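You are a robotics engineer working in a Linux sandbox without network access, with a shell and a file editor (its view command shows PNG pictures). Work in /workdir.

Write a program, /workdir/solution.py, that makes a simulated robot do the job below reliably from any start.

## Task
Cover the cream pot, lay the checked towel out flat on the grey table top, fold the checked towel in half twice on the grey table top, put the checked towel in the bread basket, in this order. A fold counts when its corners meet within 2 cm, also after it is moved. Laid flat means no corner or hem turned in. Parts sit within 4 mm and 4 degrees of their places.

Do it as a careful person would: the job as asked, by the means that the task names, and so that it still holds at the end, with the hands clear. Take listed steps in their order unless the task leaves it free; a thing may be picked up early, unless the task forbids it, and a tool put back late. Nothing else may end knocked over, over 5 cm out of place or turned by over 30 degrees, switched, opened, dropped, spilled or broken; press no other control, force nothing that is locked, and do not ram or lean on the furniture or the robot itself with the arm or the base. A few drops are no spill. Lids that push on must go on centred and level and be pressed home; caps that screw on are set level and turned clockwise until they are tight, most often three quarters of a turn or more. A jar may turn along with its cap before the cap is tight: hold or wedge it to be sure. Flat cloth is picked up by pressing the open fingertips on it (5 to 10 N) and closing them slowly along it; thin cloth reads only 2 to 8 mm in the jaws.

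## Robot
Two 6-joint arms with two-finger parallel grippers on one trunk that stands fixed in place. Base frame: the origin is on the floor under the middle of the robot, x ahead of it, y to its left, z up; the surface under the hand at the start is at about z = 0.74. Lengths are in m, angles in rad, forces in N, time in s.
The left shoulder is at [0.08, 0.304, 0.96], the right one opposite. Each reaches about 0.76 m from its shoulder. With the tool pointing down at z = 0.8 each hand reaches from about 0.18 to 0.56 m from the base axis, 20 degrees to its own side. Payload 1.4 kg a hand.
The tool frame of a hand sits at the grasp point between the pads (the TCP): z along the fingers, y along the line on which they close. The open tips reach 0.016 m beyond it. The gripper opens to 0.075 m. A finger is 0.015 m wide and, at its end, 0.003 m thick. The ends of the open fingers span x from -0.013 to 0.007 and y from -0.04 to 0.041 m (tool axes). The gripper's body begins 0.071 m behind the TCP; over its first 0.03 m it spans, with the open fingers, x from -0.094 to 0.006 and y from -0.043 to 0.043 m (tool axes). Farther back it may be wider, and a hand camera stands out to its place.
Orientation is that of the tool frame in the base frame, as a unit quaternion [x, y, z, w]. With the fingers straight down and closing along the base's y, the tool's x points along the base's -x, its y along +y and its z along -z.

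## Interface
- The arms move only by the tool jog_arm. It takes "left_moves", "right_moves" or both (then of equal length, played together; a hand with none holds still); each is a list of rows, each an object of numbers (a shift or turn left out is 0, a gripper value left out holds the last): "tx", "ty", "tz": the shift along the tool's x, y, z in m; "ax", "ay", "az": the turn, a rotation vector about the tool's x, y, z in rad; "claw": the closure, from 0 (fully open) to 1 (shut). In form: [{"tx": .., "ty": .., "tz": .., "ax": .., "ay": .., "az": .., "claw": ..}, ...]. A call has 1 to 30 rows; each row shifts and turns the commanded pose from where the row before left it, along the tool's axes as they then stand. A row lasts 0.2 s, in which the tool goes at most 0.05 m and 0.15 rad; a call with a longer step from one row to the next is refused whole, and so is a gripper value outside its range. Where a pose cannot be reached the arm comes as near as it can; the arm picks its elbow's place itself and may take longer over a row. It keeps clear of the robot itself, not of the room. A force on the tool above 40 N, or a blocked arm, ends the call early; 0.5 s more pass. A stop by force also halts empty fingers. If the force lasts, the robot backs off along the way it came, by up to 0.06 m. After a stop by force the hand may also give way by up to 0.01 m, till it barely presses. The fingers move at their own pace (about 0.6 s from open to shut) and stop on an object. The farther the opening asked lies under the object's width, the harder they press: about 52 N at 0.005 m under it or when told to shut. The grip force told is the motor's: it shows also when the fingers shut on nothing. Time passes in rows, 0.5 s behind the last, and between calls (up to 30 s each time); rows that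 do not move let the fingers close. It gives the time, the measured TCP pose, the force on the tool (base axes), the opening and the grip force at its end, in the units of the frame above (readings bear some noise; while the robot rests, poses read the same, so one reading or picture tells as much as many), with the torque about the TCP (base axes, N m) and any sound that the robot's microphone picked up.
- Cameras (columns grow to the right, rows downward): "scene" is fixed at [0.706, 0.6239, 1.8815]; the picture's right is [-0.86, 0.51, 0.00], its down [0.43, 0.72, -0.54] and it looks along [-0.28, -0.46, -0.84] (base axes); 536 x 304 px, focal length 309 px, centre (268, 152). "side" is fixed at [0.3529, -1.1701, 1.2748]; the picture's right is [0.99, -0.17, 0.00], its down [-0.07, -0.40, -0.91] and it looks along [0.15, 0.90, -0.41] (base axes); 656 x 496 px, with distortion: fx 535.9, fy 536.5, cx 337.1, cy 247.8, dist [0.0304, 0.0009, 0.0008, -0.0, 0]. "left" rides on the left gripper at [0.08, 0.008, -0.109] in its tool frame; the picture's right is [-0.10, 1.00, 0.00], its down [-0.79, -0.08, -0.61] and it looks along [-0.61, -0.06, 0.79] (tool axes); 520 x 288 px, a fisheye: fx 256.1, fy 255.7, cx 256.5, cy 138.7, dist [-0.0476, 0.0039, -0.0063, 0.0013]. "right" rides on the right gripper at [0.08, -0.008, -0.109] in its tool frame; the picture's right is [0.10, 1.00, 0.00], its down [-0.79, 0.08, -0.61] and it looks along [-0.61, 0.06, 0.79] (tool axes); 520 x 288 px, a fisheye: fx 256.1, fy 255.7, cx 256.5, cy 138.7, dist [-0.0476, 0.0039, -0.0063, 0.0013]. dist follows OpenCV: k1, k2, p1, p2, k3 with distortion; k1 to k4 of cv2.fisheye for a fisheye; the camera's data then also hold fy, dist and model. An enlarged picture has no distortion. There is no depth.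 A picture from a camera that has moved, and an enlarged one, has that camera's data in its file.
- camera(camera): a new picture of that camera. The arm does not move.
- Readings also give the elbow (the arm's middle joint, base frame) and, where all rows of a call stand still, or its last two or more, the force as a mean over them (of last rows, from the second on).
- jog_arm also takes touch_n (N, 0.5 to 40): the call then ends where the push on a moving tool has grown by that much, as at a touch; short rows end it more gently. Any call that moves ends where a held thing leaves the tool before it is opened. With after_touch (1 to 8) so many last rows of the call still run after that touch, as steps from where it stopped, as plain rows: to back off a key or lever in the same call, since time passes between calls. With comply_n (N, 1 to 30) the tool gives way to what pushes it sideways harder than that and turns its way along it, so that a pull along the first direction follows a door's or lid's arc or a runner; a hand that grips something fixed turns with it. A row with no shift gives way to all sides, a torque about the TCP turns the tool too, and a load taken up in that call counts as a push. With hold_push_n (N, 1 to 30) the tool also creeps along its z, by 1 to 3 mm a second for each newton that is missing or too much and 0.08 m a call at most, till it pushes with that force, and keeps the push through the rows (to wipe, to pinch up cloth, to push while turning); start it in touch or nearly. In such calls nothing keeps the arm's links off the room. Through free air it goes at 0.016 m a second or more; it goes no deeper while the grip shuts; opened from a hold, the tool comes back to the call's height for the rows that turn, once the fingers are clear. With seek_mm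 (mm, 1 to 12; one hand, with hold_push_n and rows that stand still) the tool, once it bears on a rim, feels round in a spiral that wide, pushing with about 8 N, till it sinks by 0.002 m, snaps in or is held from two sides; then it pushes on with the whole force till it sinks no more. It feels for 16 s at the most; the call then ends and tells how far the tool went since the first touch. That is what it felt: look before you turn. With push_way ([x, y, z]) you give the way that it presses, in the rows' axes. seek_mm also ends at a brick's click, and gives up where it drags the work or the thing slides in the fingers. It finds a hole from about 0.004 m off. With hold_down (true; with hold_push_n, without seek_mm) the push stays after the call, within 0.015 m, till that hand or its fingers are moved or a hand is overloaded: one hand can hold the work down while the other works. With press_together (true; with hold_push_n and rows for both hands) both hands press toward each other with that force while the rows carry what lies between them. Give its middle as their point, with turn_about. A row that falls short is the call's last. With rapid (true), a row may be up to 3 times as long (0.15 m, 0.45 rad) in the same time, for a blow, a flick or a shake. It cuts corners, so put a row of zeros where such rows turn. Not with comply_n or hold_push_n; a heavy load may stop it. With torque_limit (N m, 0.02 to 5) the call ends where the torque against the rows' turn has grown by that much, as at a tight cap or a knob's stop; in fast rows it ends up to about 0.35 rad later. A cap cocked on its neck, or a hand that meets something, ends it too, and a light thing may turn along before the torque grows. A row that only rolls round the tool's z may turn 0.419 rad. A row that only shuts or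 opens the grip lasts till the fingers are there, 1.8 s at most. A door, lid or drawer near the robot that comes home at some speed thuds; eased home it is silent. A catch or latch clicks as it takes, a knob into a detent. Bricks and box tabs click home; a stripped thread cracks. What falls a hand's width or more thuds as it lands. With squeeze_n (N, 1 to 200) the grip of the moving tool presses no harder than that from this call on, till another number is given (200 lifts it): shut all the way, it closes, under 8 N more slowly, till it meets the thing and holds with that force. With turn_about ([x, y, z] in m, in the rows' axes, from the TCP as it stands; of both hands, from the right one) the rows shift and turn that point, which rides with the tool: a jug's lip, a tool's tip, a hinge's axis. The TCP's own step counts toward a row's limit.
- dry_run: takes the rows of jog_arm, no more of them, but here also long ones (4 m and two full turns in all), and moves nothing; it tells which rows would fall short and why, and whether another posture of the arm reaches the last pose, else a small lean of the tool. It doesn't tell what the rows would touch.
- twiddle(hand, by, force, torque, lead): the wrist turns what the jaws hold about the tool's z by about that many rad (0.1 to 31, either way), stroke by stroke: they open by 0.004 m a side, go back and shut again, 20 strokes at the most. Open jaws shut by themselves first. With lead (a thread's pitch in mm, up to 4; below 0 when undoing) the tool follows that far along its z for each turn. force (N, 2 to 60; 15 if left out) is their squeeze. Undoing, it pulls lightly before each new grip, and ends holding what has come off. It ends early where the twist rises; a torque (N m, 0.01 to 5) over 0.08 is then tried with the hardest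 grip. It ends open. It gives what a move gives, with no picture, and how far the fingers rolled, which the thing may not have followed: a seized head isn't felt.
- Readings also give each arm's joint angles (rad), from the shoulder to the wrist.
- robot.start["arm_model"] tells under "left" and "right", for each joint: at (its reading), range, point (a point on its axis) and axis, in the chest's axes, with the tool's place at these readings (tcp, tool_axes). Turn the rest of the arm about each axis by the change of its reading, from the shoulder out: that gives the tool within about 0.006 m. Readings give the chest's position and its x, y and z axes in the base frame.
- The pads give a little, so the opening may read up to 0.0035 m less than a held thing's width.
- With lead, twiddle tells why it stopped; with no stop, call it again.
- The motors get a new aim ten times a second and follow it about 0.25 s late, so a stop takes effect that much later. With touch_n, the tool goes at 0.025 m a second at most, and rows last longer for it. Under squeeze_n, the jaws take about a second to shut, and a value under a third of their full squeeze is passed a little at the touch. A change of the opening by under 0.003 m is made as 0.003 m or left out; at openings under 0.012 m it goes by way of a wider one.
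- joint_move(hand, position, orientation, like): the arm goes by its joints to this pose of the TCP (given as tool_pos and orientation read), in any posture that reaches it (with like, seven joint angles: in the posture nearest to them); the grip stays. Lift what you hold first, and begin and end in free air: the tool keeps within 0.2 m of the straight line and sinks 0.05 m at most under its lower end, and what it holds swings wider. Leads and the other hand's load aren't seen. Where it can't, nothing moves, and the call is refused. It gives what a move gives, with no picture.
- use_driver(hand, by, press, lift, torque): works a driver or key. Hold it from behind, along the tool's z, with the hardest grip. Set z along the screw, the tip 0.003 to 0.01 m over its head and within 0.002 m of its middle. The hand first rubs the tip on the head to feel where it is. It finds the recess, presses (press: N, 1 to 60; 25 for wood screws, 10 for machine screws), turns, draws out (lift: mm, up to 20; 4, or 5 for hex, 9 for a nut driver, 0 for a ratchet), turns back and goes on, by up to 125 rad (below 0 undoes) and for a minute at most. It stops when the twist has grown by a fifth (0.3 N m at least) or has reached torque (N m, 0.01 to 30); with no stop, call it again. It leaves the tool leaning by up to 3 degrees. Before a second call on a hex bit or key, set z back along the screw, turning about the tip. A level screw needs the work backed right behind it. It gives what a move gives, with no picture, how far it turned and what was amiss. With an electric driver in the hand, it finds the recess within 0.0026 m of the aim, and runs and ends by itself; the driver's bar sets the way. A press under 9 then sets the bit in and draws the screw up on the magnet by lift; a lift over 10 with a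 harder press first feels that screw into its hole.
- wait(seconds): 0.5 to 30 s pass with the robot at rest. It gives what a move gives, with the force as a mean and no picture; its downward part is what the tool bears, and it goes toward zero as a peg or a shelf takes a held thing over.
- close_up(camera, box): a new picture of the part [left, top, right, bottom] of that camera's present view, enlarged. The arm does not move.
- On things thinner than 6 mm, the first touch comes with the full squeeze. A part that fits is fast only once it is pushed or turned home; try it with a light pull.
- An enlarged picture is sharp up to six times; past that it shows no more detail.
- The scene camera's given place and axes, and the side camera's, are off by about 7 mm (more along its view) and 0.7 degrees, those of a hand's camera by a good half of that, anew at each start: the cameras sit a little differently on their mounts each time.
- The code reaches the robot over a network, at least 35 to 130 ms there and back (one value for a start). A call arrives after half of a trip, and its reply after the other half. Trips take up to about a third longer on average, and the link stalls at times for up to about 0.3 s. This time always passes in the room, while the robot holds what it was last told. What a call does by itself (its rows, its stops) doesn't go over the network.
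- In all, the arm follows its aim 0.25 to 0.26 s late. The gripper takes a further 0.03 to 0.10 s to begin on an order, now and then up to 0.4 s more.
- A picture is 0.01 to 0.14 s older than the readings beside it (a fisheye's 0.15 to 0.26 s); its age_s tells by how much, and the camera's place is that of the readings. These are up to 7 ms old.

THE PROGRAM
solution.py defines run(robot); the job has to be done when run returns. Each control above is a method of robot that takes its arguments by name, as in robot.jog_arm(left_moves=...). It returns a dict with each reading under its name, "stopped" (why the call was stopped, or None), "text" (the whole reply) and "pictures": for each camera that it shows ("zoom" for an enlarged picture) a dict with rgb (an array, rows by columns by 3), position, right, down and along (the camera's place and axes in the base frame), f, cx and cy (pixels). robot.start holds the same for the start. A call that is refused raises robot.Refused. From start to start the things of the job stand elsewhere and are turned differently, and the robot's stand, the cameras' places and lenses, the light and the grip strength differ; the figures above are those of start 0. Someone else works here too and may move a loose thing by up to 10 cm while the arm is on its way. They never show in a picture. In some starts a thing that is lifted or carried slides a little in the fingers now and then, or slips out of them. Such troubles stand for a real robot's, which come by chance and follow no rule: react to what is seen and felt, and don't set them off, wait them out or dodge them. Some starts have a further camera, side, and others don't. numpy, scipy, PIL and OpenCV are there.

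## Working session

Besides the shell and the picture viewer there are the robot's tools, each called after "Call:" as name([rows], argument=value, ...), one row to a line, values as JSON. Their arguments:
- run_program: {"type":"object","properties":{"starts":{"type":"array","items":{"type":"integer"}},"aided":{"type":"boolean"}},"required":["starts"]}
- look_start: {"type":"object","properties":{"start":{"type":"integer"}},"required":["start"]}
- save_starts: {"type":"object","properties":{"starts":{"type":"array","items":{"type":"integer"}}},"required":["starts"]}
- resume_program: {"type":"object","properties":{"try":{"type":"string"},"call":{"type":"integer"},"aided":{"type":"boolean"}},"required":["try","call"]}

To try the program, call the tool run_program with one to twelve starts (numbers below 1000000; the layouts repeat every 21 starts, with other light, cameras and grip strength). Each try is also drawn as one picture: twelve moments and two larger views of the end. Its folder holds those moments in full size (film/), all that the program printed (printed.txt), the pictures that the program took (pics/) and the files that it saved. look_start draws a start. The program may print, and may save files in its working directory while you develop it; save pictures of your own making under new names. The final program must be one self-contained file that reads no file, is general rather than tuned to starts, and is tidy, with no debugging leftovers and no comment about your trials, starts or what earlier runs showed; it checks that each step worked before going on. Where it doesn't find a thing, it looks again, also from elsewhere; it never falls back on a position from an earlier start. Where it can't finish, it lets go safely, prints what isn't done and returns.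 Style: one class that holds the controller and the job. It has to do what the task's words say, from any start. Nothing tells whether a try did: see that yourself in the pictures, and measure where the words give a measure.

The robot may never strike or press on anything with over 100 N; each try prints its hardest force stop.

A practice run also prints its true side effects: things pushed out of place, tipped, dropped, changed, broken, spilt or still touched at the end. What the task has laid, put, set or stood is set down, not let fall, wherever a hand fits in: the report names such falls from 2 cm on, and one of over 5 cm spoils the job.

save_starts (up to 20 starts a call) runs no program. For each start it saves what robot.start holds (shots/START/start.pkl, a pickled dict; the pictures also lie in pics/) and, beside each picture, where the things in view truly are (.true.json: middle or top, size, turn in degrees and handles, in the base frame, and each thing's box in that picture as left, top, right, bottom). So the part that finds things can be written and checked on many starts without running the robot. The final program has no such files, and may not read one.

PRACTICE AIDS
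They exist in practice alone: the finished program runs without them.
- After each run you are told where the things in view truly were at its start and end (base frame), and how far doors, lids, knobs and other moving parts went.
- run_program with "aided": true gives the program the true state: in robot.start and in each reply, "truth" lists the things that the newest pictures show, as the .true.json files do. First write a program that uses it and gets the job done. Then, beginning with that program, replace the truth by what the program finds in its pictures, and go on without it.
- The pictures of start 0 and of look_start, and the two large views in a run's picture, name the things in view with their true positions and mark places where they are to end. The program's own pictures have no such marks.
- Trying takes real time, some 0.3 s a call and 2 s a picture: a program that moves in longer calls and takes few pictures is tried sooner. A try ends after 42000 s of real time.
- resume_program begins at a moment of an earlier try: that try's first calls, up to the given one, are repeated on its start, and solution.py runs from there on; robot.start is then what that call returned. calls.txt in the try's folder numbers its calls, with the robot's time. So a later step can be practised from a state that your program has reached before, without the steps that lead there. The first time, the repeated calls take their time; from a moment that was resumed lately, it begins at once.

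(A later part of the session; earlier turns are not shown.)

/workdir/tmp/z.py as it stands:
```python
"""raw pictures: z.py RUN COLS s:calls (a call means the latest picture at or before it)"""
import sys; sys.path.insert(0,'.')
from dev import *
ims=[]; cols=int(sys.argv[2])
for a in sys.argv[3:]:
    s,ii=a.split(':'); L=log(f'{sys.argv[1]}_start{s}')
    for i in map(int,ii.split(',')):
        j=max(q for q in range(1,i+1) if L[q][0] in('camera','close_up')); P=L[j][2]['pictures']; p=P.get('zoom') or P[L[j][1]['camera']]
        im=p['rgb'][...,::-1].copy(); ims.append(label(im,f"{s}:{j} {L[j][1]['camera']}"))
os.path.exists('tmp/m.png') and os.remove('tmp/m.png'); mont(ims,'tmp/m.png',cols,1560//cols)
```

```bash
cd /workdir && export OMP_NUM_THREADS=1; for s in 0 2 6 9 12 14; do echo "=== $s"; cut -c1-170 runs/015_start$s/out.txt | grep -v "lid down\|  TRUE\|  ERR\|stopped in row.*changed by\|lid \|pot near\|blue\|inspected\|setting\|\] left \[\|\] right \[" | awk 'NR>4' | head -62; done
```

```text
=== 0
[25 20s 115r] board [ 0.533  0.329 -0.009] -0.0020581632753860525 True
[64 83s 245r] COVERED
[67 87s 254r] ROUND 0 0.24 []
[75 103s 316r] pinched {'left': 0.0049}
[79 117s 426r] shot tail
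[80 117s 429r]  towel [[0.241, 0.065, 0.741], [0.262, 0.223, 0.743], [0.266, 0.351, 0.865], [0.459, 0.165, 0.744]] 0.34 0.901
[82 120s 452r] corner right [0.286 0.108] 0
[88 132s 532r] pinched {'right': 0.0028}
[90 138s 589r] stretched 0.248 -0.1
[91 140s 616r] stretched 0.25 1.2
[92 143s 661r] hanging
[93 143s 663r]  towel [[0.502, -0.119, 1.071], [0.527, 0.203, 1.035], [0.514, 0.23, 1.224], [0.52, -0.048, 1.124]] 0.13 1.25
[99 154s 763r] shot walk right
[100 154s 766r]  towel [[0.221, -0.1, 0.741], [0.213, 0.195, 0.741], [0.256, 0.24, 0.802], [0.253, -0.021, 0.741]] 0.21 0.843
[100 154s 766r] choices [(np.float64(1.03), array([ 0.318, -0.038]), np.float64(0.3))]
[103 160s 805r] corner right [ 0.318 -0.038] 0.3
[109 168s 853r] pinched {'right': 0.0}
[111 169s 865r] corner right [ 0.318 -0.038] 0.3
[116 176s 910r] pinched {'right': 0.0}
[118 178s 923r] corner right [ 0.318 -0.038] 0.3
[124 185s 976r] pinched {'right': 0.0}
[124 185s 976r] TROUBLE the jaws do not catch the corner
[125 185s 977r]  towel [[0.198, 0.01, 0.741], [0.226, 0.298, 0.741], [0.269, 0.341, 0.83], [0.245, 0.103, 0.741]] 0.22 0.871
[134 200s 1058r] ROUND 1 0.29 []
[142 219s 1186r] pinched {'left': 0.0066}
[146 233s 1331r] shot tail
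[147 233s 1334r]  towel [[0.235, 0.165, 0.743], [0.284, 0.355, 0.838], [0.294, 0.358, 0.809], [0.315, 0.192, 0.741]] 0.21 0.905
[149 236s 1367r] corner right [0.272 0.134] -0.94
[155 246s 1455r] pinched {'right': 0.0049}
[157 253s 1520r] stretched 0.248 2.3
[158 255s 1538r] stretched 0.244 2.6
[159 258s 1574r] hanging
[160 258s 1575r]  towel [[0.514, -0.056, 1.202], [0.524, 0.204, 1.19], [0.56, 0.173, 1.188], [0.532, 0.026, 1.039]] 0.14 1.25
[166 269s 1699r] shot walk right
[167 269s 1702r]  towel [[0.261, -0.084, 0.766], [0.249, 0.228, 0.778], [0.268, 0.209, 0.741], [0.253, 0.047, 0.744]] 0.19 0.838
[167 269s 1702r] choices []
[167 269s 1702r] TROUBLE no corner of the towel shows
[168 269s 1703r]  towel [[0.261, -0.084, 0.766], [0.249, 0.228, 0.778], [0.268, 0.209, 0.741], [0.253, 0.047, 0.744]] 0.19 0.838
[177 285s 1820r] ROUND 2 0.25 []
[185 300s 1941r] pinched {'left': 0.0063}
[189 313s 2165r] TROUBLE the towel is not in view
[190 313s 2169r]  towel [[0.239, 0.148, 0.758], [0.326, 0.344, 0.828], [0.335, 0.351, 0.787], [0.356, 0.228, 0.752]] 0.16 0.92
[199 327s 2280r] ROUND 3 0.2 []
[207 344s 2369r] pinched {'left': 0.007}
[211 358s 2562r] TROUBLE the towel is not in view
[212 358s 2566r]  towel [[0.237, 0.201, 0.758], [0.322, 0.344, 0.841], [0.328, 0.349, 0.845], [0.33, 0.29, 0.749]] 0.14 0.931
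[221 372s 2681r] ROUND 4 0.17 []
[230 390s 2778r] pinched {'left': 0.0077}
[234 404s 2968r] TROUBLE the towel is not in view
[235 404s 2971r]  towel [[0.235, 0.169, 0.757], [0.312, 0.336, 0.856], [0.309, 0.334, 0.845], [0.326, 0.297, 0.75]] 0.15 0.919
[244 418s 3072r] end
=== 2
[25 20s 120r] board [ 0.676  0.177 -0.001] 0.007580100972896232 True
[65 89s 265r] COVERED
[68 93s 274r] ROUND 0 0.21 []
[76 110s 353r] pinched {'left': 0.0043}
[80 123s 479r] shot tail
[81 123s 483r]  towel [[0.49, 0.041, 0.755], [0.456, 0.256, 0.742], [0.45, 0.345, 0.922], [0.53, 0.118, 0.741]] 0.25 0.922
[83 126s 511r] corner right [0.476 0.046] 0.22
[89 134s 635r] pinched {'right': 0.0027}
[91 142s 713r] stretched 0.357 2.4
[92 145s 743r] stretched 0.363 3.3
[93 148s 768r] hanging
[94 148s 770r]  towel [[0.529, -0.091, 1.181], [0.589, 0.279, 0.996], [0.517, 0.29, 1.232], [0.592, 0.014, 1.127]] 0.15 1.234
[100 159s 856r] shot walk right
[101 159s 859r]  towel [[0.372, -0.045, 0.741], [0.337, 0.273, 0.741], [0.349, 0.308, 0.856], [0.397, 0.039, 0.741]] 0.21 0.856
[101 159s 859r] choices [(np.float64(0.58), array([0.394, 0.04 ]), np.float64(-0.13))]
[104 164s 901r] corner right [0.354 0.05 ] 0.2
[110 177s 989r] pinched {'right': 0.0024}
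[112 184s 1049r] stretched 0.39 2.2
[113 187s 1071r] stretched 0.392 3.5
[114 189s 1090r] hanging
[115 189s 1092r]  towel [[0.559, -0.077, 1.147], [0.603, 0.304, 0.962], [0.525, 0.318, 1.204], [0.586, 0.036, 1.133]] 0.16 1.206
[121 200s 1192r] shot walk right
[122 200s 1195r]  towel [[0.363, -0.003, 0.741], [0.365, 0.301, 0.741], [0.35, 0.339, 0.855], [0.387, 0.065, 0.744]] 0.21 0.855
[122 200s 1195r] choices []
[122 200s 1195r] TROUBLE no corner of the towel shows
[123 200s 1197r]  towel [[0.363, -0.003, 0.741], [0.365, 0.301, 0.741], [0.35, 0.339, 0.855], [0.387, 0.065, 0.744]] 0.21 0.855
[132 216s 1293r] ROUND 1 0.24 []
[140 232s 1363r] pinched {'left': 0.0111}
[144 245s 1456r] TROUBLE the towel is not in view
[145 245s 1458r]  towel [[0.433, 0.107, 0.751], [0.456, 0.329, 0.742], [0.448, 0.332, 0.85], [0.474, 0.267, 0.741]] 0.18 0.892
[154 260s 1526r] ROUND 2 0.2 []
[162 279s 1638r] pinched {'left': 0.0046}
[166 292s 1769r] shot tail
[167 292s 1773r]  towel [[0.433, 0.111, 0.743], [0.491, 0.337, 0.839], [0.558, 0.173, 0.742], [0.498, 0.011, 0.744]] 0.32 0.88
[169 296s 1809r] corner right [0.492 0.01 ] 0.73
[175 305s 1924r] pinched {'right': 0.0011}
[177 307s 1946r] corner right [0.492 0.008] 0.83
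[182 314s 2016r] pinched {'right': 0.0016}
[184 323s 2129r] stretched 0.411 1.6
[185 326s 2158r] stretched 0.412 2.5
[186 328s 2182r] hanging
[187 328s 2185r]  towel [[0.547, 0.126, 0.933], [0.573, 0.308, 1.124], [0.631, 0.307, 0.913], [0.56, -0.073, 1.131]] 0.16 1.159
[193 338s 2273r] shot walk left
[194 338s 2275r]  towel [[0.383, 0.102, 0.741], [0.347, 0.32, 0.741], [0.443, 0.285, 0.741], [0.341, -0.074, 0.792]] 0.29 0.8
[194 338s 2275r] choices [(np.float64(-1.06), array([0.408, 0.322]), np.float64(-1.43)), (np.float64(0.74), array([0.438, 0.286]), np.float64(0.21))]
[196 342s 2298r] corner left [0.44 0.29] 0.72
[201 354s 2375r] pinched {'left': 0.0062}
[203 362s 2444r] stretched 0.463 2.4
[204 365s 2468r] stretched 0.465 2.4
[205 368s 2492r] hanging
[206 368s 2493r]  towel [[0.313, -0.076, 0.8], [0.294, 0.356, 0.93], [0.317, 0.331, 1.09], [0.315, -0.144, 1.101]] 0.13 1.117
[213 382s 2583r] laid
[214 382s 2585r]  towel [[0.308, -0.077, 0.752], [0.43, 0.366, 0.741], [0.639, 0.319, 0.741], [0.63, -0.136, 0.742]] 0.79 0.765
[214 382s 2585r] flat? 0.829 [0.332 0.476] [0.015 0.007 0.069 0.053] [-0.322  0.007  0.081 -0.247]
[214 382s 2585r] ROUND 3 0.83 [(np.float64(0.86), np.False_), (np.float64(0.66), np.True_)]
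[216 385s 2590r] corner left [0.426 0.37 ] 0.8
[221 393s 2624r] pinched {'left': 0.0022}
[224 396s 2645r] corner right [ 0.296 -0.06 ] 0.33
[230 408s 2739r] pinched {'right': 0.0035}
[232 415s 2787r] stretched 0.418 1.6
[233 417s 2802r] stretched 0.418 0.7
[234 420s 2819r] hanging
=== 6
[25 20s 114r] board [ 0.63   0.233 -0.012] 0.01059626325882121 True
[66 84s 243r] COVERED
[69 88s 251r] ROUND 0 0.25 []
[77 104s 325r] pinched {'left': 0.0078}
[81 117s 427r] shot tail
[82 117s 430r]  towel [[0.364, 0.271, 0.741], [0.365, 0.366, 0.816], [0.414, 0.33, 0.858], [0.386, 0.04, 0.742]] 0.32 0.89
[84 120s 449r] corner right [0.384 0.046] 0.84
[89 127s 509r] pinched {'right': 0.002}
[91 135s 581r] stretched 0.339 3.1
[92 137s 606r] stretched 0.345 3.1
[93 140s 645r] hanging
[94 140s 648r]  towel [[0.532, 0.187, 1.017], [0.582, 0.311, 1.18], [0.53, 0.266, 1.197], [0.531, -0.081, 1.182]] 0.2 1.218
[100 150s 742r] shot walk left
[101 150s 744r]  towel [[0.277, -0.203, 0.568], [0.255, -0.049, 0.281], [0.298, 0.023, 0.418], [0.272, -0.081, 0.79]] 0.13 0.79
[101 150s 744r] choices []
[101 150s 744r] TROUBLE no corner of the towel shows
[102 150s 745r]  towel [[0.276, -0.205, 0.568], [0.259, -0.046, 0.281], [0.298, 0.029, 0.418], [0.272, -0.081, 0.79]] 0.13 0.79
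Traceback (most recent call last):
  File "solution.py", line 1268, in flatten
    else: J.spread(J.open_up(towel),True)
                   ~~~~~~~~~^^^^^^^
  File "solution.py", line 1066, in open_up
    self.walk(anchor, apart)
    ~~~~~~~~~^^^^^^^^^^^^^^^
  File "solution.py", line 1056, in walk
    raise RuntimeError("no corner of the towel shows")
RuntimeError: no corner of the towel shows

During handling of the above exception, another exception occurred:

Traceback (most recent call last):
  File "solution.py", line 1234, in run
    try: experiment(R)
         ~~~~~~~~~~^^^
  File "solution.py", line 1284, in experiment
    towel=flatten(J,R,R.t+330)
  File "solution.py", line 1275, in flatten
    towel=J.overlook()
  File "solution.py", line 722, in overlook
    return self.towel_in([self.look(hand, WIDE_BOX) for hand in hands])
           ~~~~~~~~~~~~~^^^^^^^^^^^^^^^^^^^^^^^^^^^^^^^^^^^^^^^^^^^^^^^
  File "solution.py", line 690, in towel_in
    raise RuntimeError("the towel is not in view")
RuntimeError: the towel is not in view
[111 166s 849r] end
=== 9
[25 20s 120r] board [ 0.634  0.229 -0.011] 0.004985490470333396 True
[69 89s 256r] COVERED
[72 93s 264r] ROUND 0 0.22 []
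[80 109s 332r] pinched {'left': 0.007}
[84 122s 467r] shot tail
[85 122s 471r]  towel [[0.346, 0.267, 0.741], [0.324, 0.373, 0.821], [0.406, 0.329, 0.87], [0.428, 0.145, 0.741]] 0.21 0.891
[87 125s 506r] corner right [0.432 0.22 ] 0
[92 135s 648r] pinched {'right': 0.002}
[94 142s 715r] stretched 0.184 3.0
[95 144s 735r] stretched 0.186 1.8
[96 148s 769r] hanging
[97 148s 770r]  towel [[0.55, 0.166, 0.984], [0.573, 0.183, 1.151], [0.535, 0.124, 1.218], [0.552, -0.144, 1.088]] 0.11 1.251
[98 151s 798r] !! left hand out of reach, approached as far as the arm can: row 12 (row 12: the arm would meet the other arm; short by 0.018 m and 0.052 rad) right hand o
[98 151s 798r] TROUBLE a move fell short (out of reach)
[99 151s 800r]  towel [[0.336, 0.177, 0.807], [0.366, 0.196, 0.965], [0.35, 0.129, 1.041], [0.369, -0.107, 0.909]] 0.15 1.064
[102 155s 845r] !! stopped: stopped in row 1 (left hand): the force on the tool passed its limit at 40 N (the readings are from after the stop); the commanded pose is now
[102 155s 845r] RECOVER a move fell short (stopped in row 1 (left hand): the force on the tool passed its limit at 40 N (the readings are from after the stop); the comman
[108 166s 873r] ROUND 1 0.26 []
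[117 182s 953r] pinched {'left': 0.0035}
[121 195s 1055r] shot tail
[122 195s 1058r]  towel [[0.342, 0.199, 0.746], [0.333, 0.375, 0.786], [0.429, 0.349, 0.741], [0.527, 0.197, 0.744]] 0.23 0.879
[124 199s 1079r] corner right [0.478 0.192] 0
[130 208s 1173r] pinched {'right': 0.0035}
[132 214s 1233r] stretched 0.218 1.8
[133 216s 1256r] stretched 0.223 2.5
[134 219s 1285r] hanging
[135 219s 1286r]  towel [[0.527, -0.037, 1.121], [0.568, 0.235, 1.145], [0.587, 0.142, 1.119], [0.533, -0.026, 1.109]] 0.15 1.255
[136 223s 1323r] !! left hand out of reach, approached as far as the arm can: row 15 (row 15: the arm would meet the other arm; short by 0.019 m and 0.07 rad)
[136 223s 1323r] TROUBLE a move fell short (out of reach)
[137 223s 1324r]  towel [[0.247, -0.028, 0.911], [0.305, 0.25, 0.901], [0.322, 0.152, 0.837], [0.262, -0.043, 0.852]] 0.17 0.998
[150 243s 1421r] ROUND 2 0.29 []
[158 258s 1484r] pinched {'left': 0.0037}
[162 271s 1596r] shot tail
[163 271s 1599r]  towel [[0.468, 0.109, 0.743], [0.369, 0.303, 0.803], [0.417, 0.345, 0.84], [0.489, 0.173, 0.741]] 0.25 0.892
[165 274s 1624r] corner right [0.446 0.104] 0
[171 286s 1743r] pinched {'right': 0.0035}
[173 292s 1812r] stretched 0.266 1.3
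[174 295s 1845r] stretched 0.277 -1.3
[175 297s 1881r] stretched 0.288 2.2
[176 299s 1905r] stretched 0.291 2.9
[177 303s 1944r] hanging
[178 303s 1947r]  towel [[0.553, -0.09, 1.211], [0.561, 0.204, 1.171], [0.573, 0.224, 1.205], [0.553, 0.028, 1.065]] 0.15 1.262
[184 314s 2085r] shot walk right
[185 314s 2089r]  towel [[0.265, -0.06, 0.745], [0.261, 0.22, 0.753], [0.298, 0.236, 0.771], [0.253, 0.02, 0.741]] 0.18 0.836
[185 314s 2089r] choices []
[185 314s 2089r] TROUBLE no corner of the towel shows
[186 314s 2091r]  towel [[0.265, -0.06, 0.745], [0.261, 0.22, 0.753], [0.298, 0.236, 0.771], [0.253, 0.02, 0.741]] 0.18 0.836
[195 329s 2188r] ROUND 3 0.25 []
[203 348s 2303r] pinched {'left': 0.0065}
[207 361s 2427r] shot tail
[208 361s 2431r]  towel [[0.457, 0.119, 0.749], [0.382, 0.306, 0.839], [0.418, 0.334, 0.866], [0.538, 0.129, 0.741]] 0.23 0.911
[210 365s 2458r] corner right [0.54  0.132] -0.03
[216 377s 2571r] pinched {'right': 0.0022}
[218 386s 2651r] stretched 0.37 4.1
[219 388s 2672r] stretched 0.366 2.9
[220 390s 2693r] hanging
[221 390s 2695r]  towel [[0.551, 0.097, 0.951], [0.549, 0.301, 1.147], [0.544, 0.279, 1.189], [0.56, -0.074, 1.167]] 0.17 1.223
[227 403s 2801r] shot walk right
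[228 403s 2803r]  towel [[0.327, 0.109, 0.741], [0.263, 0.302, 0.775], [0.298, 0.29, 0.805], [0.302, -0.043, 0.741]] 0.28 0.853
[228 403s 2803r] choices []
[228 403s 2803r] TROUBLE no corner of the towel shows
[229 403s 2804r]  towel [[0.327, 0.109, 0.741], [0.263, 0.302, 0.775], [0.298, 0.29, 0.805], [0.302, -0.043, 0.741]] 0.28 0.853
=== 12
[25 20s 121r] board [ 0.576  0.281 -0.01 ] 0.0056597998387394426 True
[62 83s 239r] COVERED
[65 86s 247r] ROUND 0 0.23 []
[74 104s 318r] pinched {'left': 0.0077}
[78 118s 414r] shot tail
[79 118s 417r]  towel [[0.259, 0.047, 0.741], [0.315, 0.186, 0.741], [0.313, 0.348, 0.844], [0.477, 0.186, 0.741]] 0.3 0.899
[81 121s 437r] corner right [0.326 0.092] 0
[87 130s 491r] pinched {'right': 0.0}
[89 131s 504r] corner right [0.326 0.092] 0
[94 139s 564r] pinched {'right': 0.0023}
[96 146s 647r] stretched 0.269 1.7
[97 148s 664r] stretched 0.269 1.5
[98 150s 685r] hanging
[99 150s 687r]  towel [[0.488, -0.117, 1.145], [0.441, 0.238, 0.962], [0.462, 0.249, 1.192], [0.559, 0.034, 1.058]] 0.2 1.251
[105 161s 770r] shot walk right
[106 161s 773r]  towel [[0.245, -0.119, 0.749], [0.213, 0.238, 0.741], [0.26, 0.269, 0.795], [0.296, 0.038, 0.741]] 0.28 0.836
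[106 161s 773r] choices [(np.float64(0.26), array([ 0.322, -0.054]), np.float64(-0.31))]
[109 167s 803r] corner right [ 0.322 -0.054] -0.31
[115 174s 850r] pinched {'right': 0.0}
[117 176s 861r] corner right [ 0.322 -0.054] -0.31
[122 183s 904r] pinched {'right': 0.0}
[124 184s 915r] corner right [ 0.322 -0.054] -0.31
[130 192s 964r] pinched {'right': 0.0}
[130 192s 964r] TROUBLE the jaws do not catch the corner
[131 192s 965r]  towel [[0.282, -0.02, 0.742], [0.23, 0.263, 0.741], [0.252, 0.36, 0.821], [0.298, 0.127, 0.741]] 0.27 0.867
[140 207s 1039r] ROUND 1 0.31 []
[148 222s 1107r] pinched {'left': 0.0041}
[152 237s 1232r] shot tail
[153 237s 1235r]  towel [[0.324, 0.086, 0.745], [0.361, 0.337, 0.741], [0.352, 0.336, 0.893], [0.428, 0.139, 0.741]] 0.24 0.918
[155 240s 1255r] corner right [0.318 0.088] 0.38
[160 251s 1330r] pinched {'right': 0.0034}
[162 258s 1378r] stretched 0.286 -0.0
[163 260s 1395r] stretched 0.292 1.5
[164 264s 1414r] hanging
[165 264s 1416r]  towel [[0.478, -0.09, 1.214], [0.508, 0.248, 1.054], [0.459, 0.228, 1.243], [0.536, 0.097, 0.998]] 0.13 1.262
[171 275s 1493r] shot walk right
[172 275s 1495r]  towel [[0.284, -0.061, 0.744], [0.264, 0.285, 0.741], [0.264, 0.23, 0.828], [0.3, 0.109, 0.742]] 0.19 0.854
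[172 275s 1495r] choices []
[172 275s 1495r] TROUBLE no corner of the towel shows
[173 275s 1496r]  towel [[0.284, -0.061, 0.744], [0.264, 0.285, 0.741], [0.264, 0.23, 0.828], [0.3, 0.109, 0.742]] 0.19 0.854
[182 290s 1579r] ROUND 2 0.25 []
[190 306s 1646r] pinched {'left': 0.0031}
[194 319s 1776r] shot tail
[195 319s 1781r]  towel [[0.305, 0.08, 0.744], [0.36, 0.387, 0.821], [0.42, 0.343, 0.741], [0.415, 0.162, 0.742]] 0.28 0.898
[197 322s 1817r] corner right [0.3  0.08] 0.19
[202 330s 1920r] pinched {'right': 0.0027}
[204 337s 2004r] stretched 0.31 3.2
[205 340s 2038r] stretched 0.311 2.8
[206 342s 2079r] hanging
[207 342s 2081r]  towel [[0.476, -0.09, 1.214], [0.518, 0.242, 1.232], [0.53, 0.203, 1.108], [0.543, 0.022, 0.99]] 0.17 1.257
[213 354s 2187r] shot walk right
[214 354s 2190r]  towel [[0.249, -0.059, 0.746], [0.301, 0.264, 0.778], [0.253, 0.198, 0.743], [0.33, 0.011, 0.742]] 0.22 0.835
[214 354s 2190r] choices [(np.float64(0.53), array([ 0.322, -0.02 ]), np.float64(-0.23)), (np.float64(-0.05), array([0.382, 0.144]), np.float64(-0.28))]
[217 360s 2231r] corner right [ 0.322 -0.02 ] -0.23
[223 367s 2280r] pinched {'right': 0.0}
[225 369s 2293r] corner right [ 0.322 -0.02 ] -0.23
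[230 376s 2344r] pinched {'right': 0.0}
[232 382s 2395r] corner right [ 0.322 -0.02 ] -0.23
[237 388s 2448r] pinched {'right': 0.0}
[237 388s 2448r] TROUBLE the jaws do not catch the corner
[238 388s 2449r]  towel [[0.235, 0.041, 0.744], [0.303, 0.358, 0.806], [0.247, 0.267, 0.744], [0.304, 0.096, 0.742]] 0.22 0.864
[247 406s 2563r] ROUND 3 0.28 []
=== 14
[25 20s 117r] board [ 0.628  0.333 -0.008] 0.0052514724646675484 True
[68 89s 261r] COVERED
[71 93s 270r] ROUND 0 0.29 []
[79 109s 326r] pinched {'left': 0.0088}
[83 123s 428r] shot tail
[84 123s 431r]  towel [[0.38, 0.045, 0.753], [0.36, 0.183, 0.741], [0.357, 0.366, 0.873], [0.47, 0.161, 0.741]] 0.25 0.891
[86 126s 452r] corner right [0.378 0.052] 0.42
[92 134s 511r] pinched {'right': 0.0022}
[94 142s 571r] stretched 0.348 1.2
[95 144s 593r] stretched 0.35 2.0
[96 147s 623r] hanging
[97 147s 626r]  towel [[0.522, -0.069, 1.205], [0.549, 0.283, 0.953], [0.524, 0.333, 1.202], [0.577, 0.132, 0.965]] 0.12 1.216
[103 162s 758r] shot walk left
[104 162s 760r]  towel [[0.299, -0.059, 0.821], [0.281, 0.277, 0.741], [0.291, 0.349, 0.76], [0.339, 0.135, 0.744]] 0.21 0.821
[104 162s 760r] choices []
[104 162s 760r] TROUBLE no corner of the towel shows
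[105 162s 761r]  towel [[0.299, -0.059, 0.821], [0.281, 0.277, 0.741], [0.291, 0.349, 0.76], [0.339, 0.135, 0.744]] 0.21 0.821
[114 179s 831r] ROUND 1 0.23 []
[122 194s 912r] pinched {'left': 0.0054}
[126 208s 1047r] shot tail
[127 208s 1051r]  towel [[0.368, 0.069, 0.741], [0.426, 0.361, 0.801], [0.374, 0.379, 0.832], [0.433, 0.289, 0.745]] 0.2 0.898
[129 211s 1081r] corner right [0.366 0.074] 0.28
[135 219s 1181r] pinched {'right': 0.0024}
[137 227s 1276r] stretched 0.337 2.0
[138 229s 1298r] stretched 0.335 2.0
[139 232s 1326r] hanging
[140 232s 1328r]  towel [[0.531, -0.084, 1.205], [0.597, 0.244, 1.181], [0.576, 0.296, 1.19], [0.598, 0.121, 1.109]] 0.17 1.226
[146 243s 1414r] shot walk right
[147 243s 1418r]  towel [[0.327, -0.046, 0.751], [0.333, 0.264, 0.741], [0.311, 0.316, 0.762], [0.326, 0.122, 0.741]] 0.19 0.823
[147 243s 1418r] choices []
[147 243s 1418r] TROUBLE no corner of the towel shows
[148 243s 1419r]  towel [[0.327, -0.046, 0.751], [0.333, 0.264, 0.741], [0.311, 0.316, 0.762], [0.326, 0.122, 0.741]] 0.19 0.823
[157 259s 1496r] ROUND 2 0.19 []
[165 275s 1569r] pinched {'left': 0.0062}
[169 288s 1693r] shot tail
[170 288s 1696r]  towel [[0.38, 0.081, 0.746], [0.468, 0.361, 0.816], [0.407, 0.347, 0.844], [0.464, 0.224, 0.741]] 0.2 0.91
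[172 291s 1723r] corner right [0.392 0.114] -1.4
[178 302s 1834r] pinched {'right': 0.0028}
[180 308s 1934r] stretched 0.298 2.0
[181 311s 1978r] stretched 0.302 2.0
[182 314s 2018r] hanging
[183 314s 2021r]  towel [[0.524, -0.098, 1.208], [0.577, 0.182, 1.232], [0.547, 0.233, 1.219], [0.615, 0.135, 1.058]] 0.15 1.258
[189 326s 2190r] shot walk right
[190 326s 2194r]  towel [[0.326, -0.059, 0.741], [0.347, 0.208, 0.763], [0.299, 0.243, 0.785], [0.329, 0.121, 0.741]] 0.16 0.85
[190 326s 2194r] choices []
[190 326s 2194r] TROUBLE no corner of the towel shows
[191 326s 2196r]  towel [[0.326, -0.059, 0.741], [0.347, 0.208, 0.763], [0.299, 0.243, 0.785], [0.329, 0.121, 0.741]] 0.16 0.85
[200 341s 2312r] ROUND 3 0.19 []
[208 357s 2409r] pinched {'left': 0.0076}
[212 370s 2575r] shot tail
[213 370s 2580r]  towel [[0.394, 0.097, 0.745], [0.477, 0.331, 0.827], [0.421, 0.347, 0.84], [0.45, 0.211, 0.741]] 0.17 0.895
[215 373s 2621r] corner right [0.406 0.146] 0
[221 382s 2737r] pinched {'right': 0.0024}
[223 388s 2807r] stretched 0.23 1.7
[224 391s 2842r] stretched 0.243 0.6
[225 393s 2876r] stretched 0.251 2.5
[226 396s 2900r] stretched 0.254 3.8
[227 400s 2935r] hanging
[228 400s 2936r]  towel [[0.532, -0.106, 1.188], [0.581, 0.106, 1.218], [0.572, 0.165, 1.216], [0.627, 0.088, 1.047]] 0.13 1.256
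[234 411s 3042r] shot walk right
[235 411s 3046r]  towel [[0.303, -0.103, 0.749], [0.311, 0.125, 0.753], [0.304, 0.18, 0.769], [0.313, 0.077, 0.741]] 0.16 0.83
[235 411s 3046r] choices []
```

```bash
cd /workdir && export OMP_NUM_THREADS=1; python3 tmp/z.py 015 4 0:80,93,100,147 9:85,122,163,208 14:84,97,104,127 12:79,99,106,153
```

```text
(no output)
```

View /workdir/tmp/m.png

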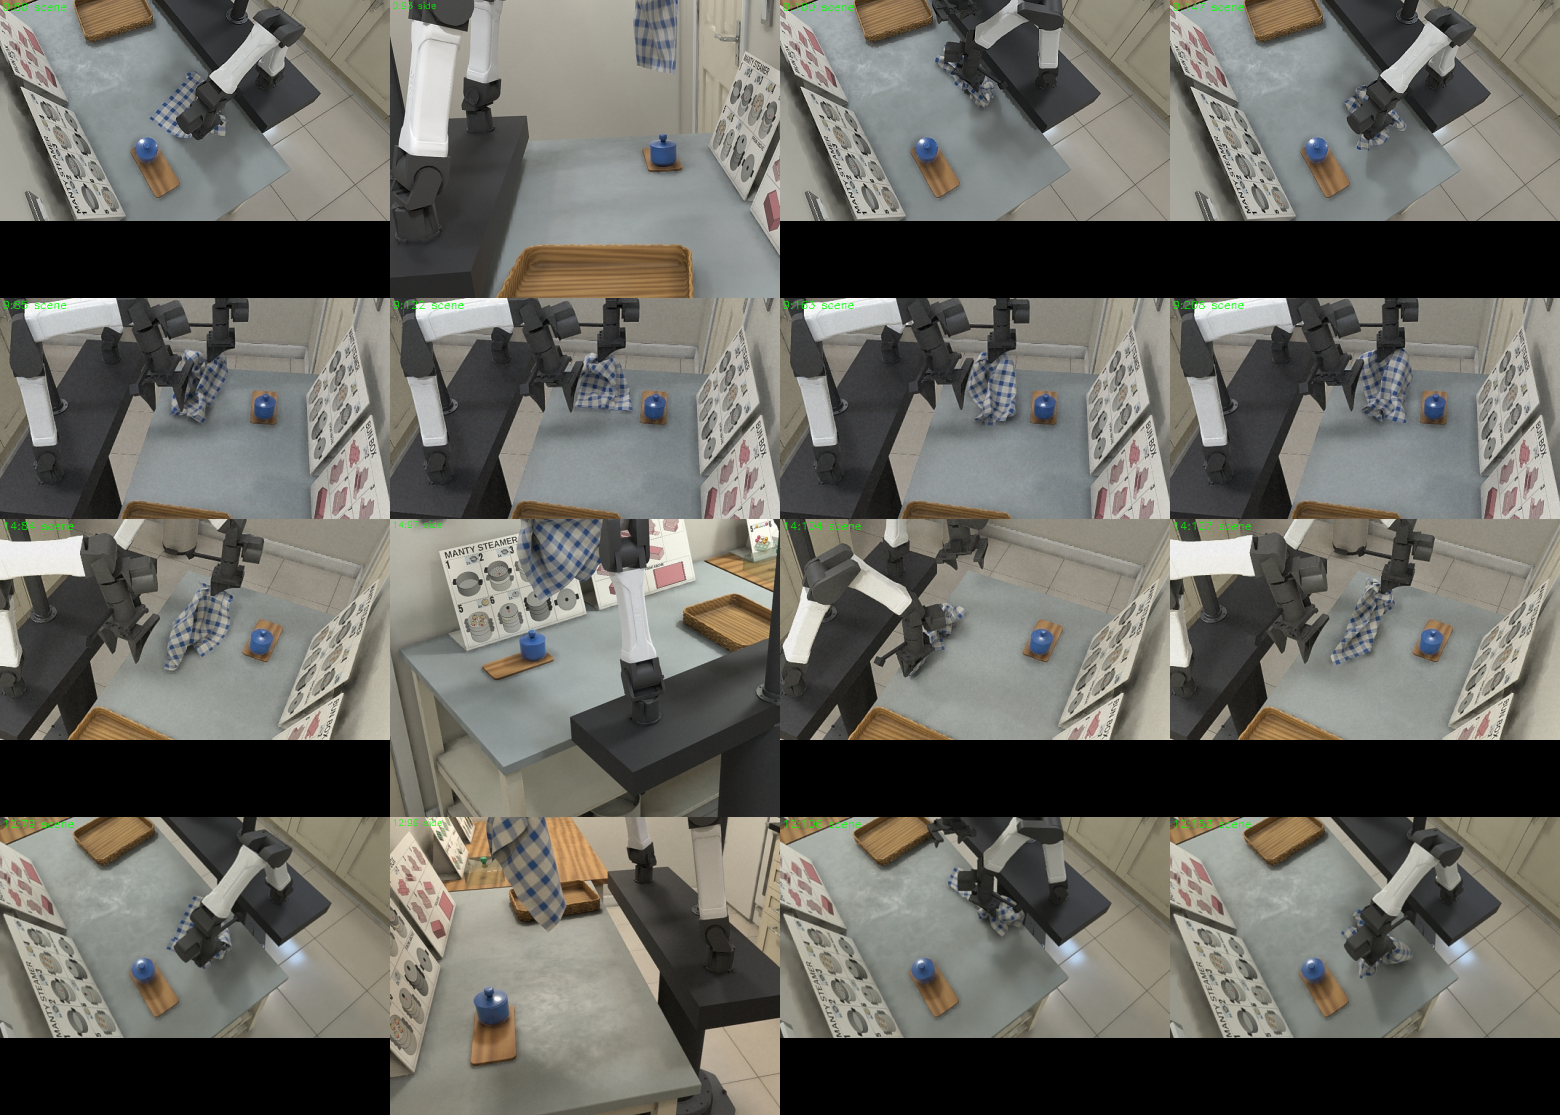

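```bash
cd /workdir && export OMP_NUM_THREADS=1; python3 tmp/z.py 015 4 0:79,99,189,66 9:84,121,162,227 14:83,103,126,70 12:78,105,152,171
```

```text
(no output)
```

View /workdir/tmp/m.png

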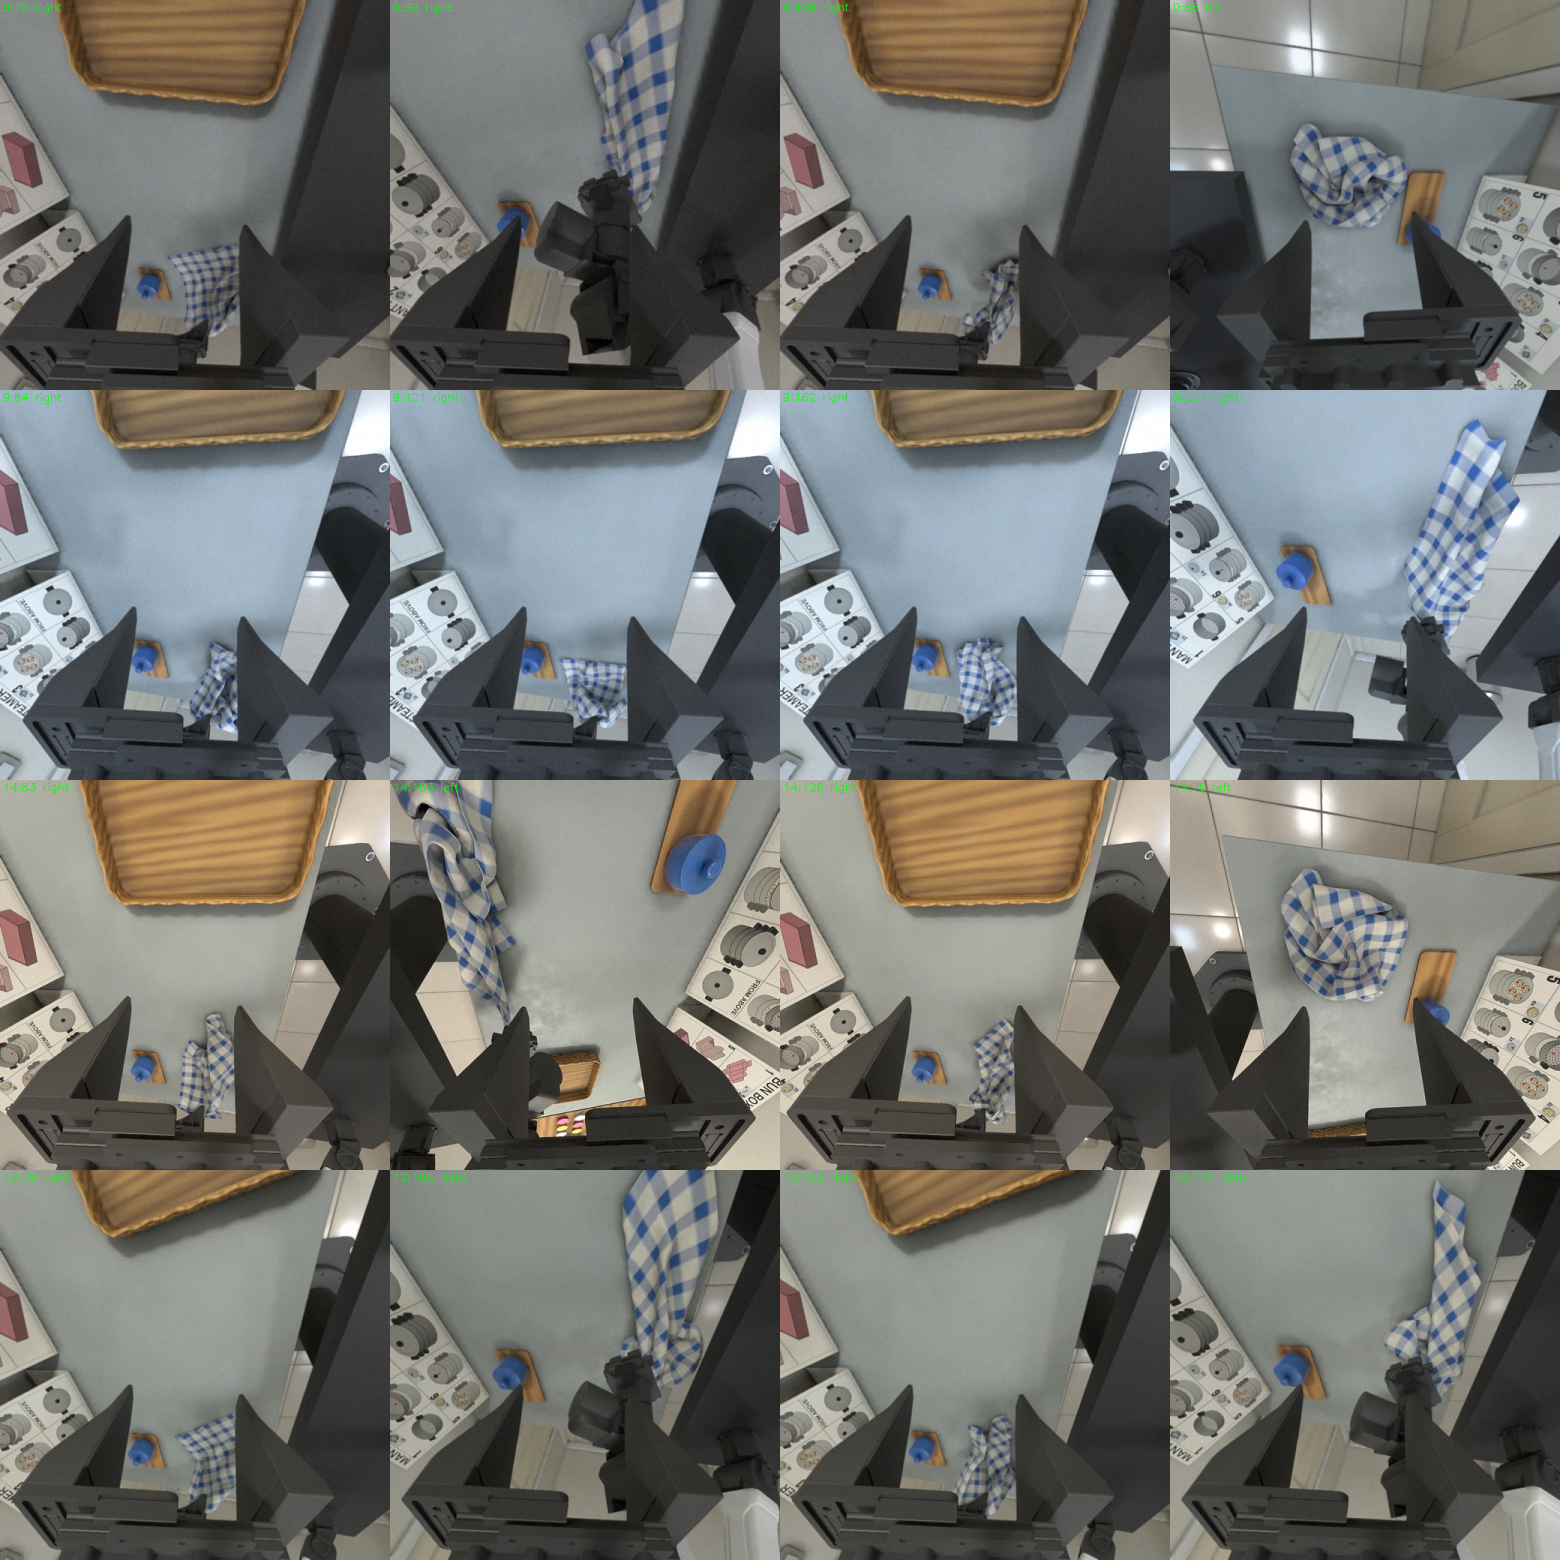

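```bash
cd /workdir && export OMP_NUM_THREADS=1; python3 tmp/z.py 015 4 4:176,182,183,206,213,235,242,243 7:120,126,127,128 2:206,213,235,243; for s in 2 5 16; do echo "=== $s"; cut -c1-170 runs/015_start$s/out.txt | grep -A1 "hanging\|laid\|ROUND\|flat?" | grep -v "^--" | tail -24; done
```

```text
=== 2
[76 110s 353r] pinched {'left': 0.0043}
[93 148s 768r] hanging
[94 148s 770r]  towel [[0.529, -0.091, 1.181], [0.589, 0.279, 0.996], [0.517, 0.29, 1.232], [0.592, 0.014, 1.127]] 0.15 1.234
[114 189s 1090r] hanging
[115 189s 1092r]  towel [[0.559, -0.077, 1.147], [0.603, 0.304, 0.962], [0.525, 0.318, 1.204], [0.586, 0.036, 1.133]] 0.16 1.206
[132 216s 1293r] ROUND 1 0.24 []
[140 232s 1363r] pinched {'left': 0.0111}
[154 260s 1526r] ROUND 2 0.2 []
[162 279s 1638r] pinched {'left': 0.0046}
[186 328s 2182r] hanging
[187 328s 2185r]  towel [[0.547, 0.126, 0.933], [0.573, 0.308, 1.124], [0.631, 0.307, 0.913], [0.56, -0.073, 1.131]] 0.16 1.159
[205 368s 2492r] hanging
[206 368s 2493r]  towel [[0.313, -0.076, 0.8], [0.294, 0.356, 0.93], [0.317, 0.331, 1.09], [0.315, -0.144, 1.101]] 0.13 1.117
[213 382s 2583r] laid
[214 382s 2585r]  towel [[0.308, -0.077, 0.752], [0.43, 0.366, 0.741], [0.639, 0.319, 0.741], [0.63, -0.136, 0.742]] 0.79 0.765
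[214 382s 2585r] flat? 0.829 [0.332 0.476] [0.015 0.007 0.069 0.053] [-0.322  0.007  0.081 -0.247]
[214 382s 2585r] ROUND 3 0.83 [(np.float64(0.86), np.False_), (np.float64(0.66), np.True_)]
[216 385s 2590r] corner left [0.426 0.37 ] 0.8
[234 420s 2819r] hanging
[235 420s 2821r]  towel [[0.597, -0.124, 1.117], [0.602, 0.302, 1.119], [0.629, 0.314, 0.811], [0.631, -0.135, 0.833]] 0.12 1.119
[242 431s 2875r] laid
[243 431s 2876r]  towel [[0.304, -0.137, 0.761], [0.292, 0.32, 0.741], [0.551, 0.323, 0.741], [0.554, -0.147, 0.741]] 0.79 0.773
[243 431s 2876r] flat? 0.861 [0.322 0.49 ] [0.037 0.04  0.033 0.021] [-0.379 -0.354 -0.032 -0.057]
[248 440s 2916r] pinched {'left': 0.0024, 'right': 0.0027}
=== 5
[94 142s 633r] hanging
[95 142s 635r]  towel [[0.545, -0.093, 1.178], [0.572, 0.282, 1.001], [0.51, 0.28, 1.239], [0.596, 0.126, 0.971]] 0.14 1.239
[114 179s 936r] hanging
[115 179s 938r]  towel [[0.545, -0.097, 1.127], [0.482, 0.24, 0.844], [0.594, 0.33, 0.972], [0.576, 0.181, 0.977]] 0.16 1.164
[133 220s 1234r] hanging
[134 220s 1236r]  towel [[0.544, -0.136, 1.095], [0.542, 0.321, 1.064], [0.525, 0.374, 0.855], [0.525, -0.093, 0.857]] 0.17 1.115
[152 256s 1459r] hanging
[153 256s 1460r]  towel [[0.539, -0.25, 1.064], [0.525, 0.143, 0.85], [0.532, 0.359, 1.094], [0.556, -0.048, 0.853]] 0.14 1.094
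[195 318s 1853r] ROUND 1 0.32 []
[203 333s 1932r] pinched {'left': 0.0022}
[220 374s 2324r] hanging
[221 374s 2326r]  towel [[0.541, -0.09, 1.128], [0.551, 0.259, 1.123], [0.548, 0.412, 0.906], [0.532, -0.042, 0.905]] 0.18 1.142
[246 416s 2660r] hanging
[247 416s 2662r]  towel [[0.567, 0.006, 0.844], [0.556, 0.256, 1.07], [0.582, 0.207, 0.876], [0.545, -0.199, 1.068]] 0.16 1.085
[267 453s 2935r] hanging
[268 453s 2936r]  towel [[0.559, 0.228, 1.206], [0.529, 0.213, 0.797], [0.445, -0.051, 0.797], [0.547, -0.077, 1.215]] 0.12 1.223
[286 492s 3152r] hanging
[287 492s 3154r]  towel [[0.48, -0.058, 0.872], [0.536, 0.348, 1.081], [0.572, 0.155, 0.846], [0.543, -0.237, 1.065]] 0.19 1.082
[306 534s 3365r] hanging
[307 534s 3366r]  towel [[0.206, -0.145, 0.886], [0.255, 0.233, 0.8], [0.276, 0.278, 1.104], [0.28, -0.198, 1.096]] 0.11 1.113
[314 548s 3415r] laid
[315 548s 3416r]  towel [[0.34, -0.228, 0.75], [0.245, 0.233, 0.75], [0.575, 0.266, 0.743], [0.558, -0.191, 0.748]] 0.81 0.773
[315 548s 3416r] flat? 0.856 [0.327 0.478] [0.006 0.047 0.055 0.01 ] [-0.331 -0.282  0.043 -0.006]
[321 557s 3456r] pinched {'left': 0.0029, 'right': 0.0022}
=== 16
[69 90s 249r] ROUND 0 0.23 []
[78 106s 323r] pinched {'left': 0.0036}
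[95 143s 695r] hanging
[96 143s 697r]  towel [[0.536, -0.088, 1.15], [0.545, 0.328, 0.97], [0.546, 0.311, 1.152], [0.566, 0.126, 0.921]] 0.12 1.184
[123 186s 991r] hanging
[124 186s 992r]  towel [[0.534, -0.089, 1.203], [0.516, 0.033, 0.785], [0.583, 0.318, 0.867], [0.561, 0.232, 1.128]] 0.11 1.219
```

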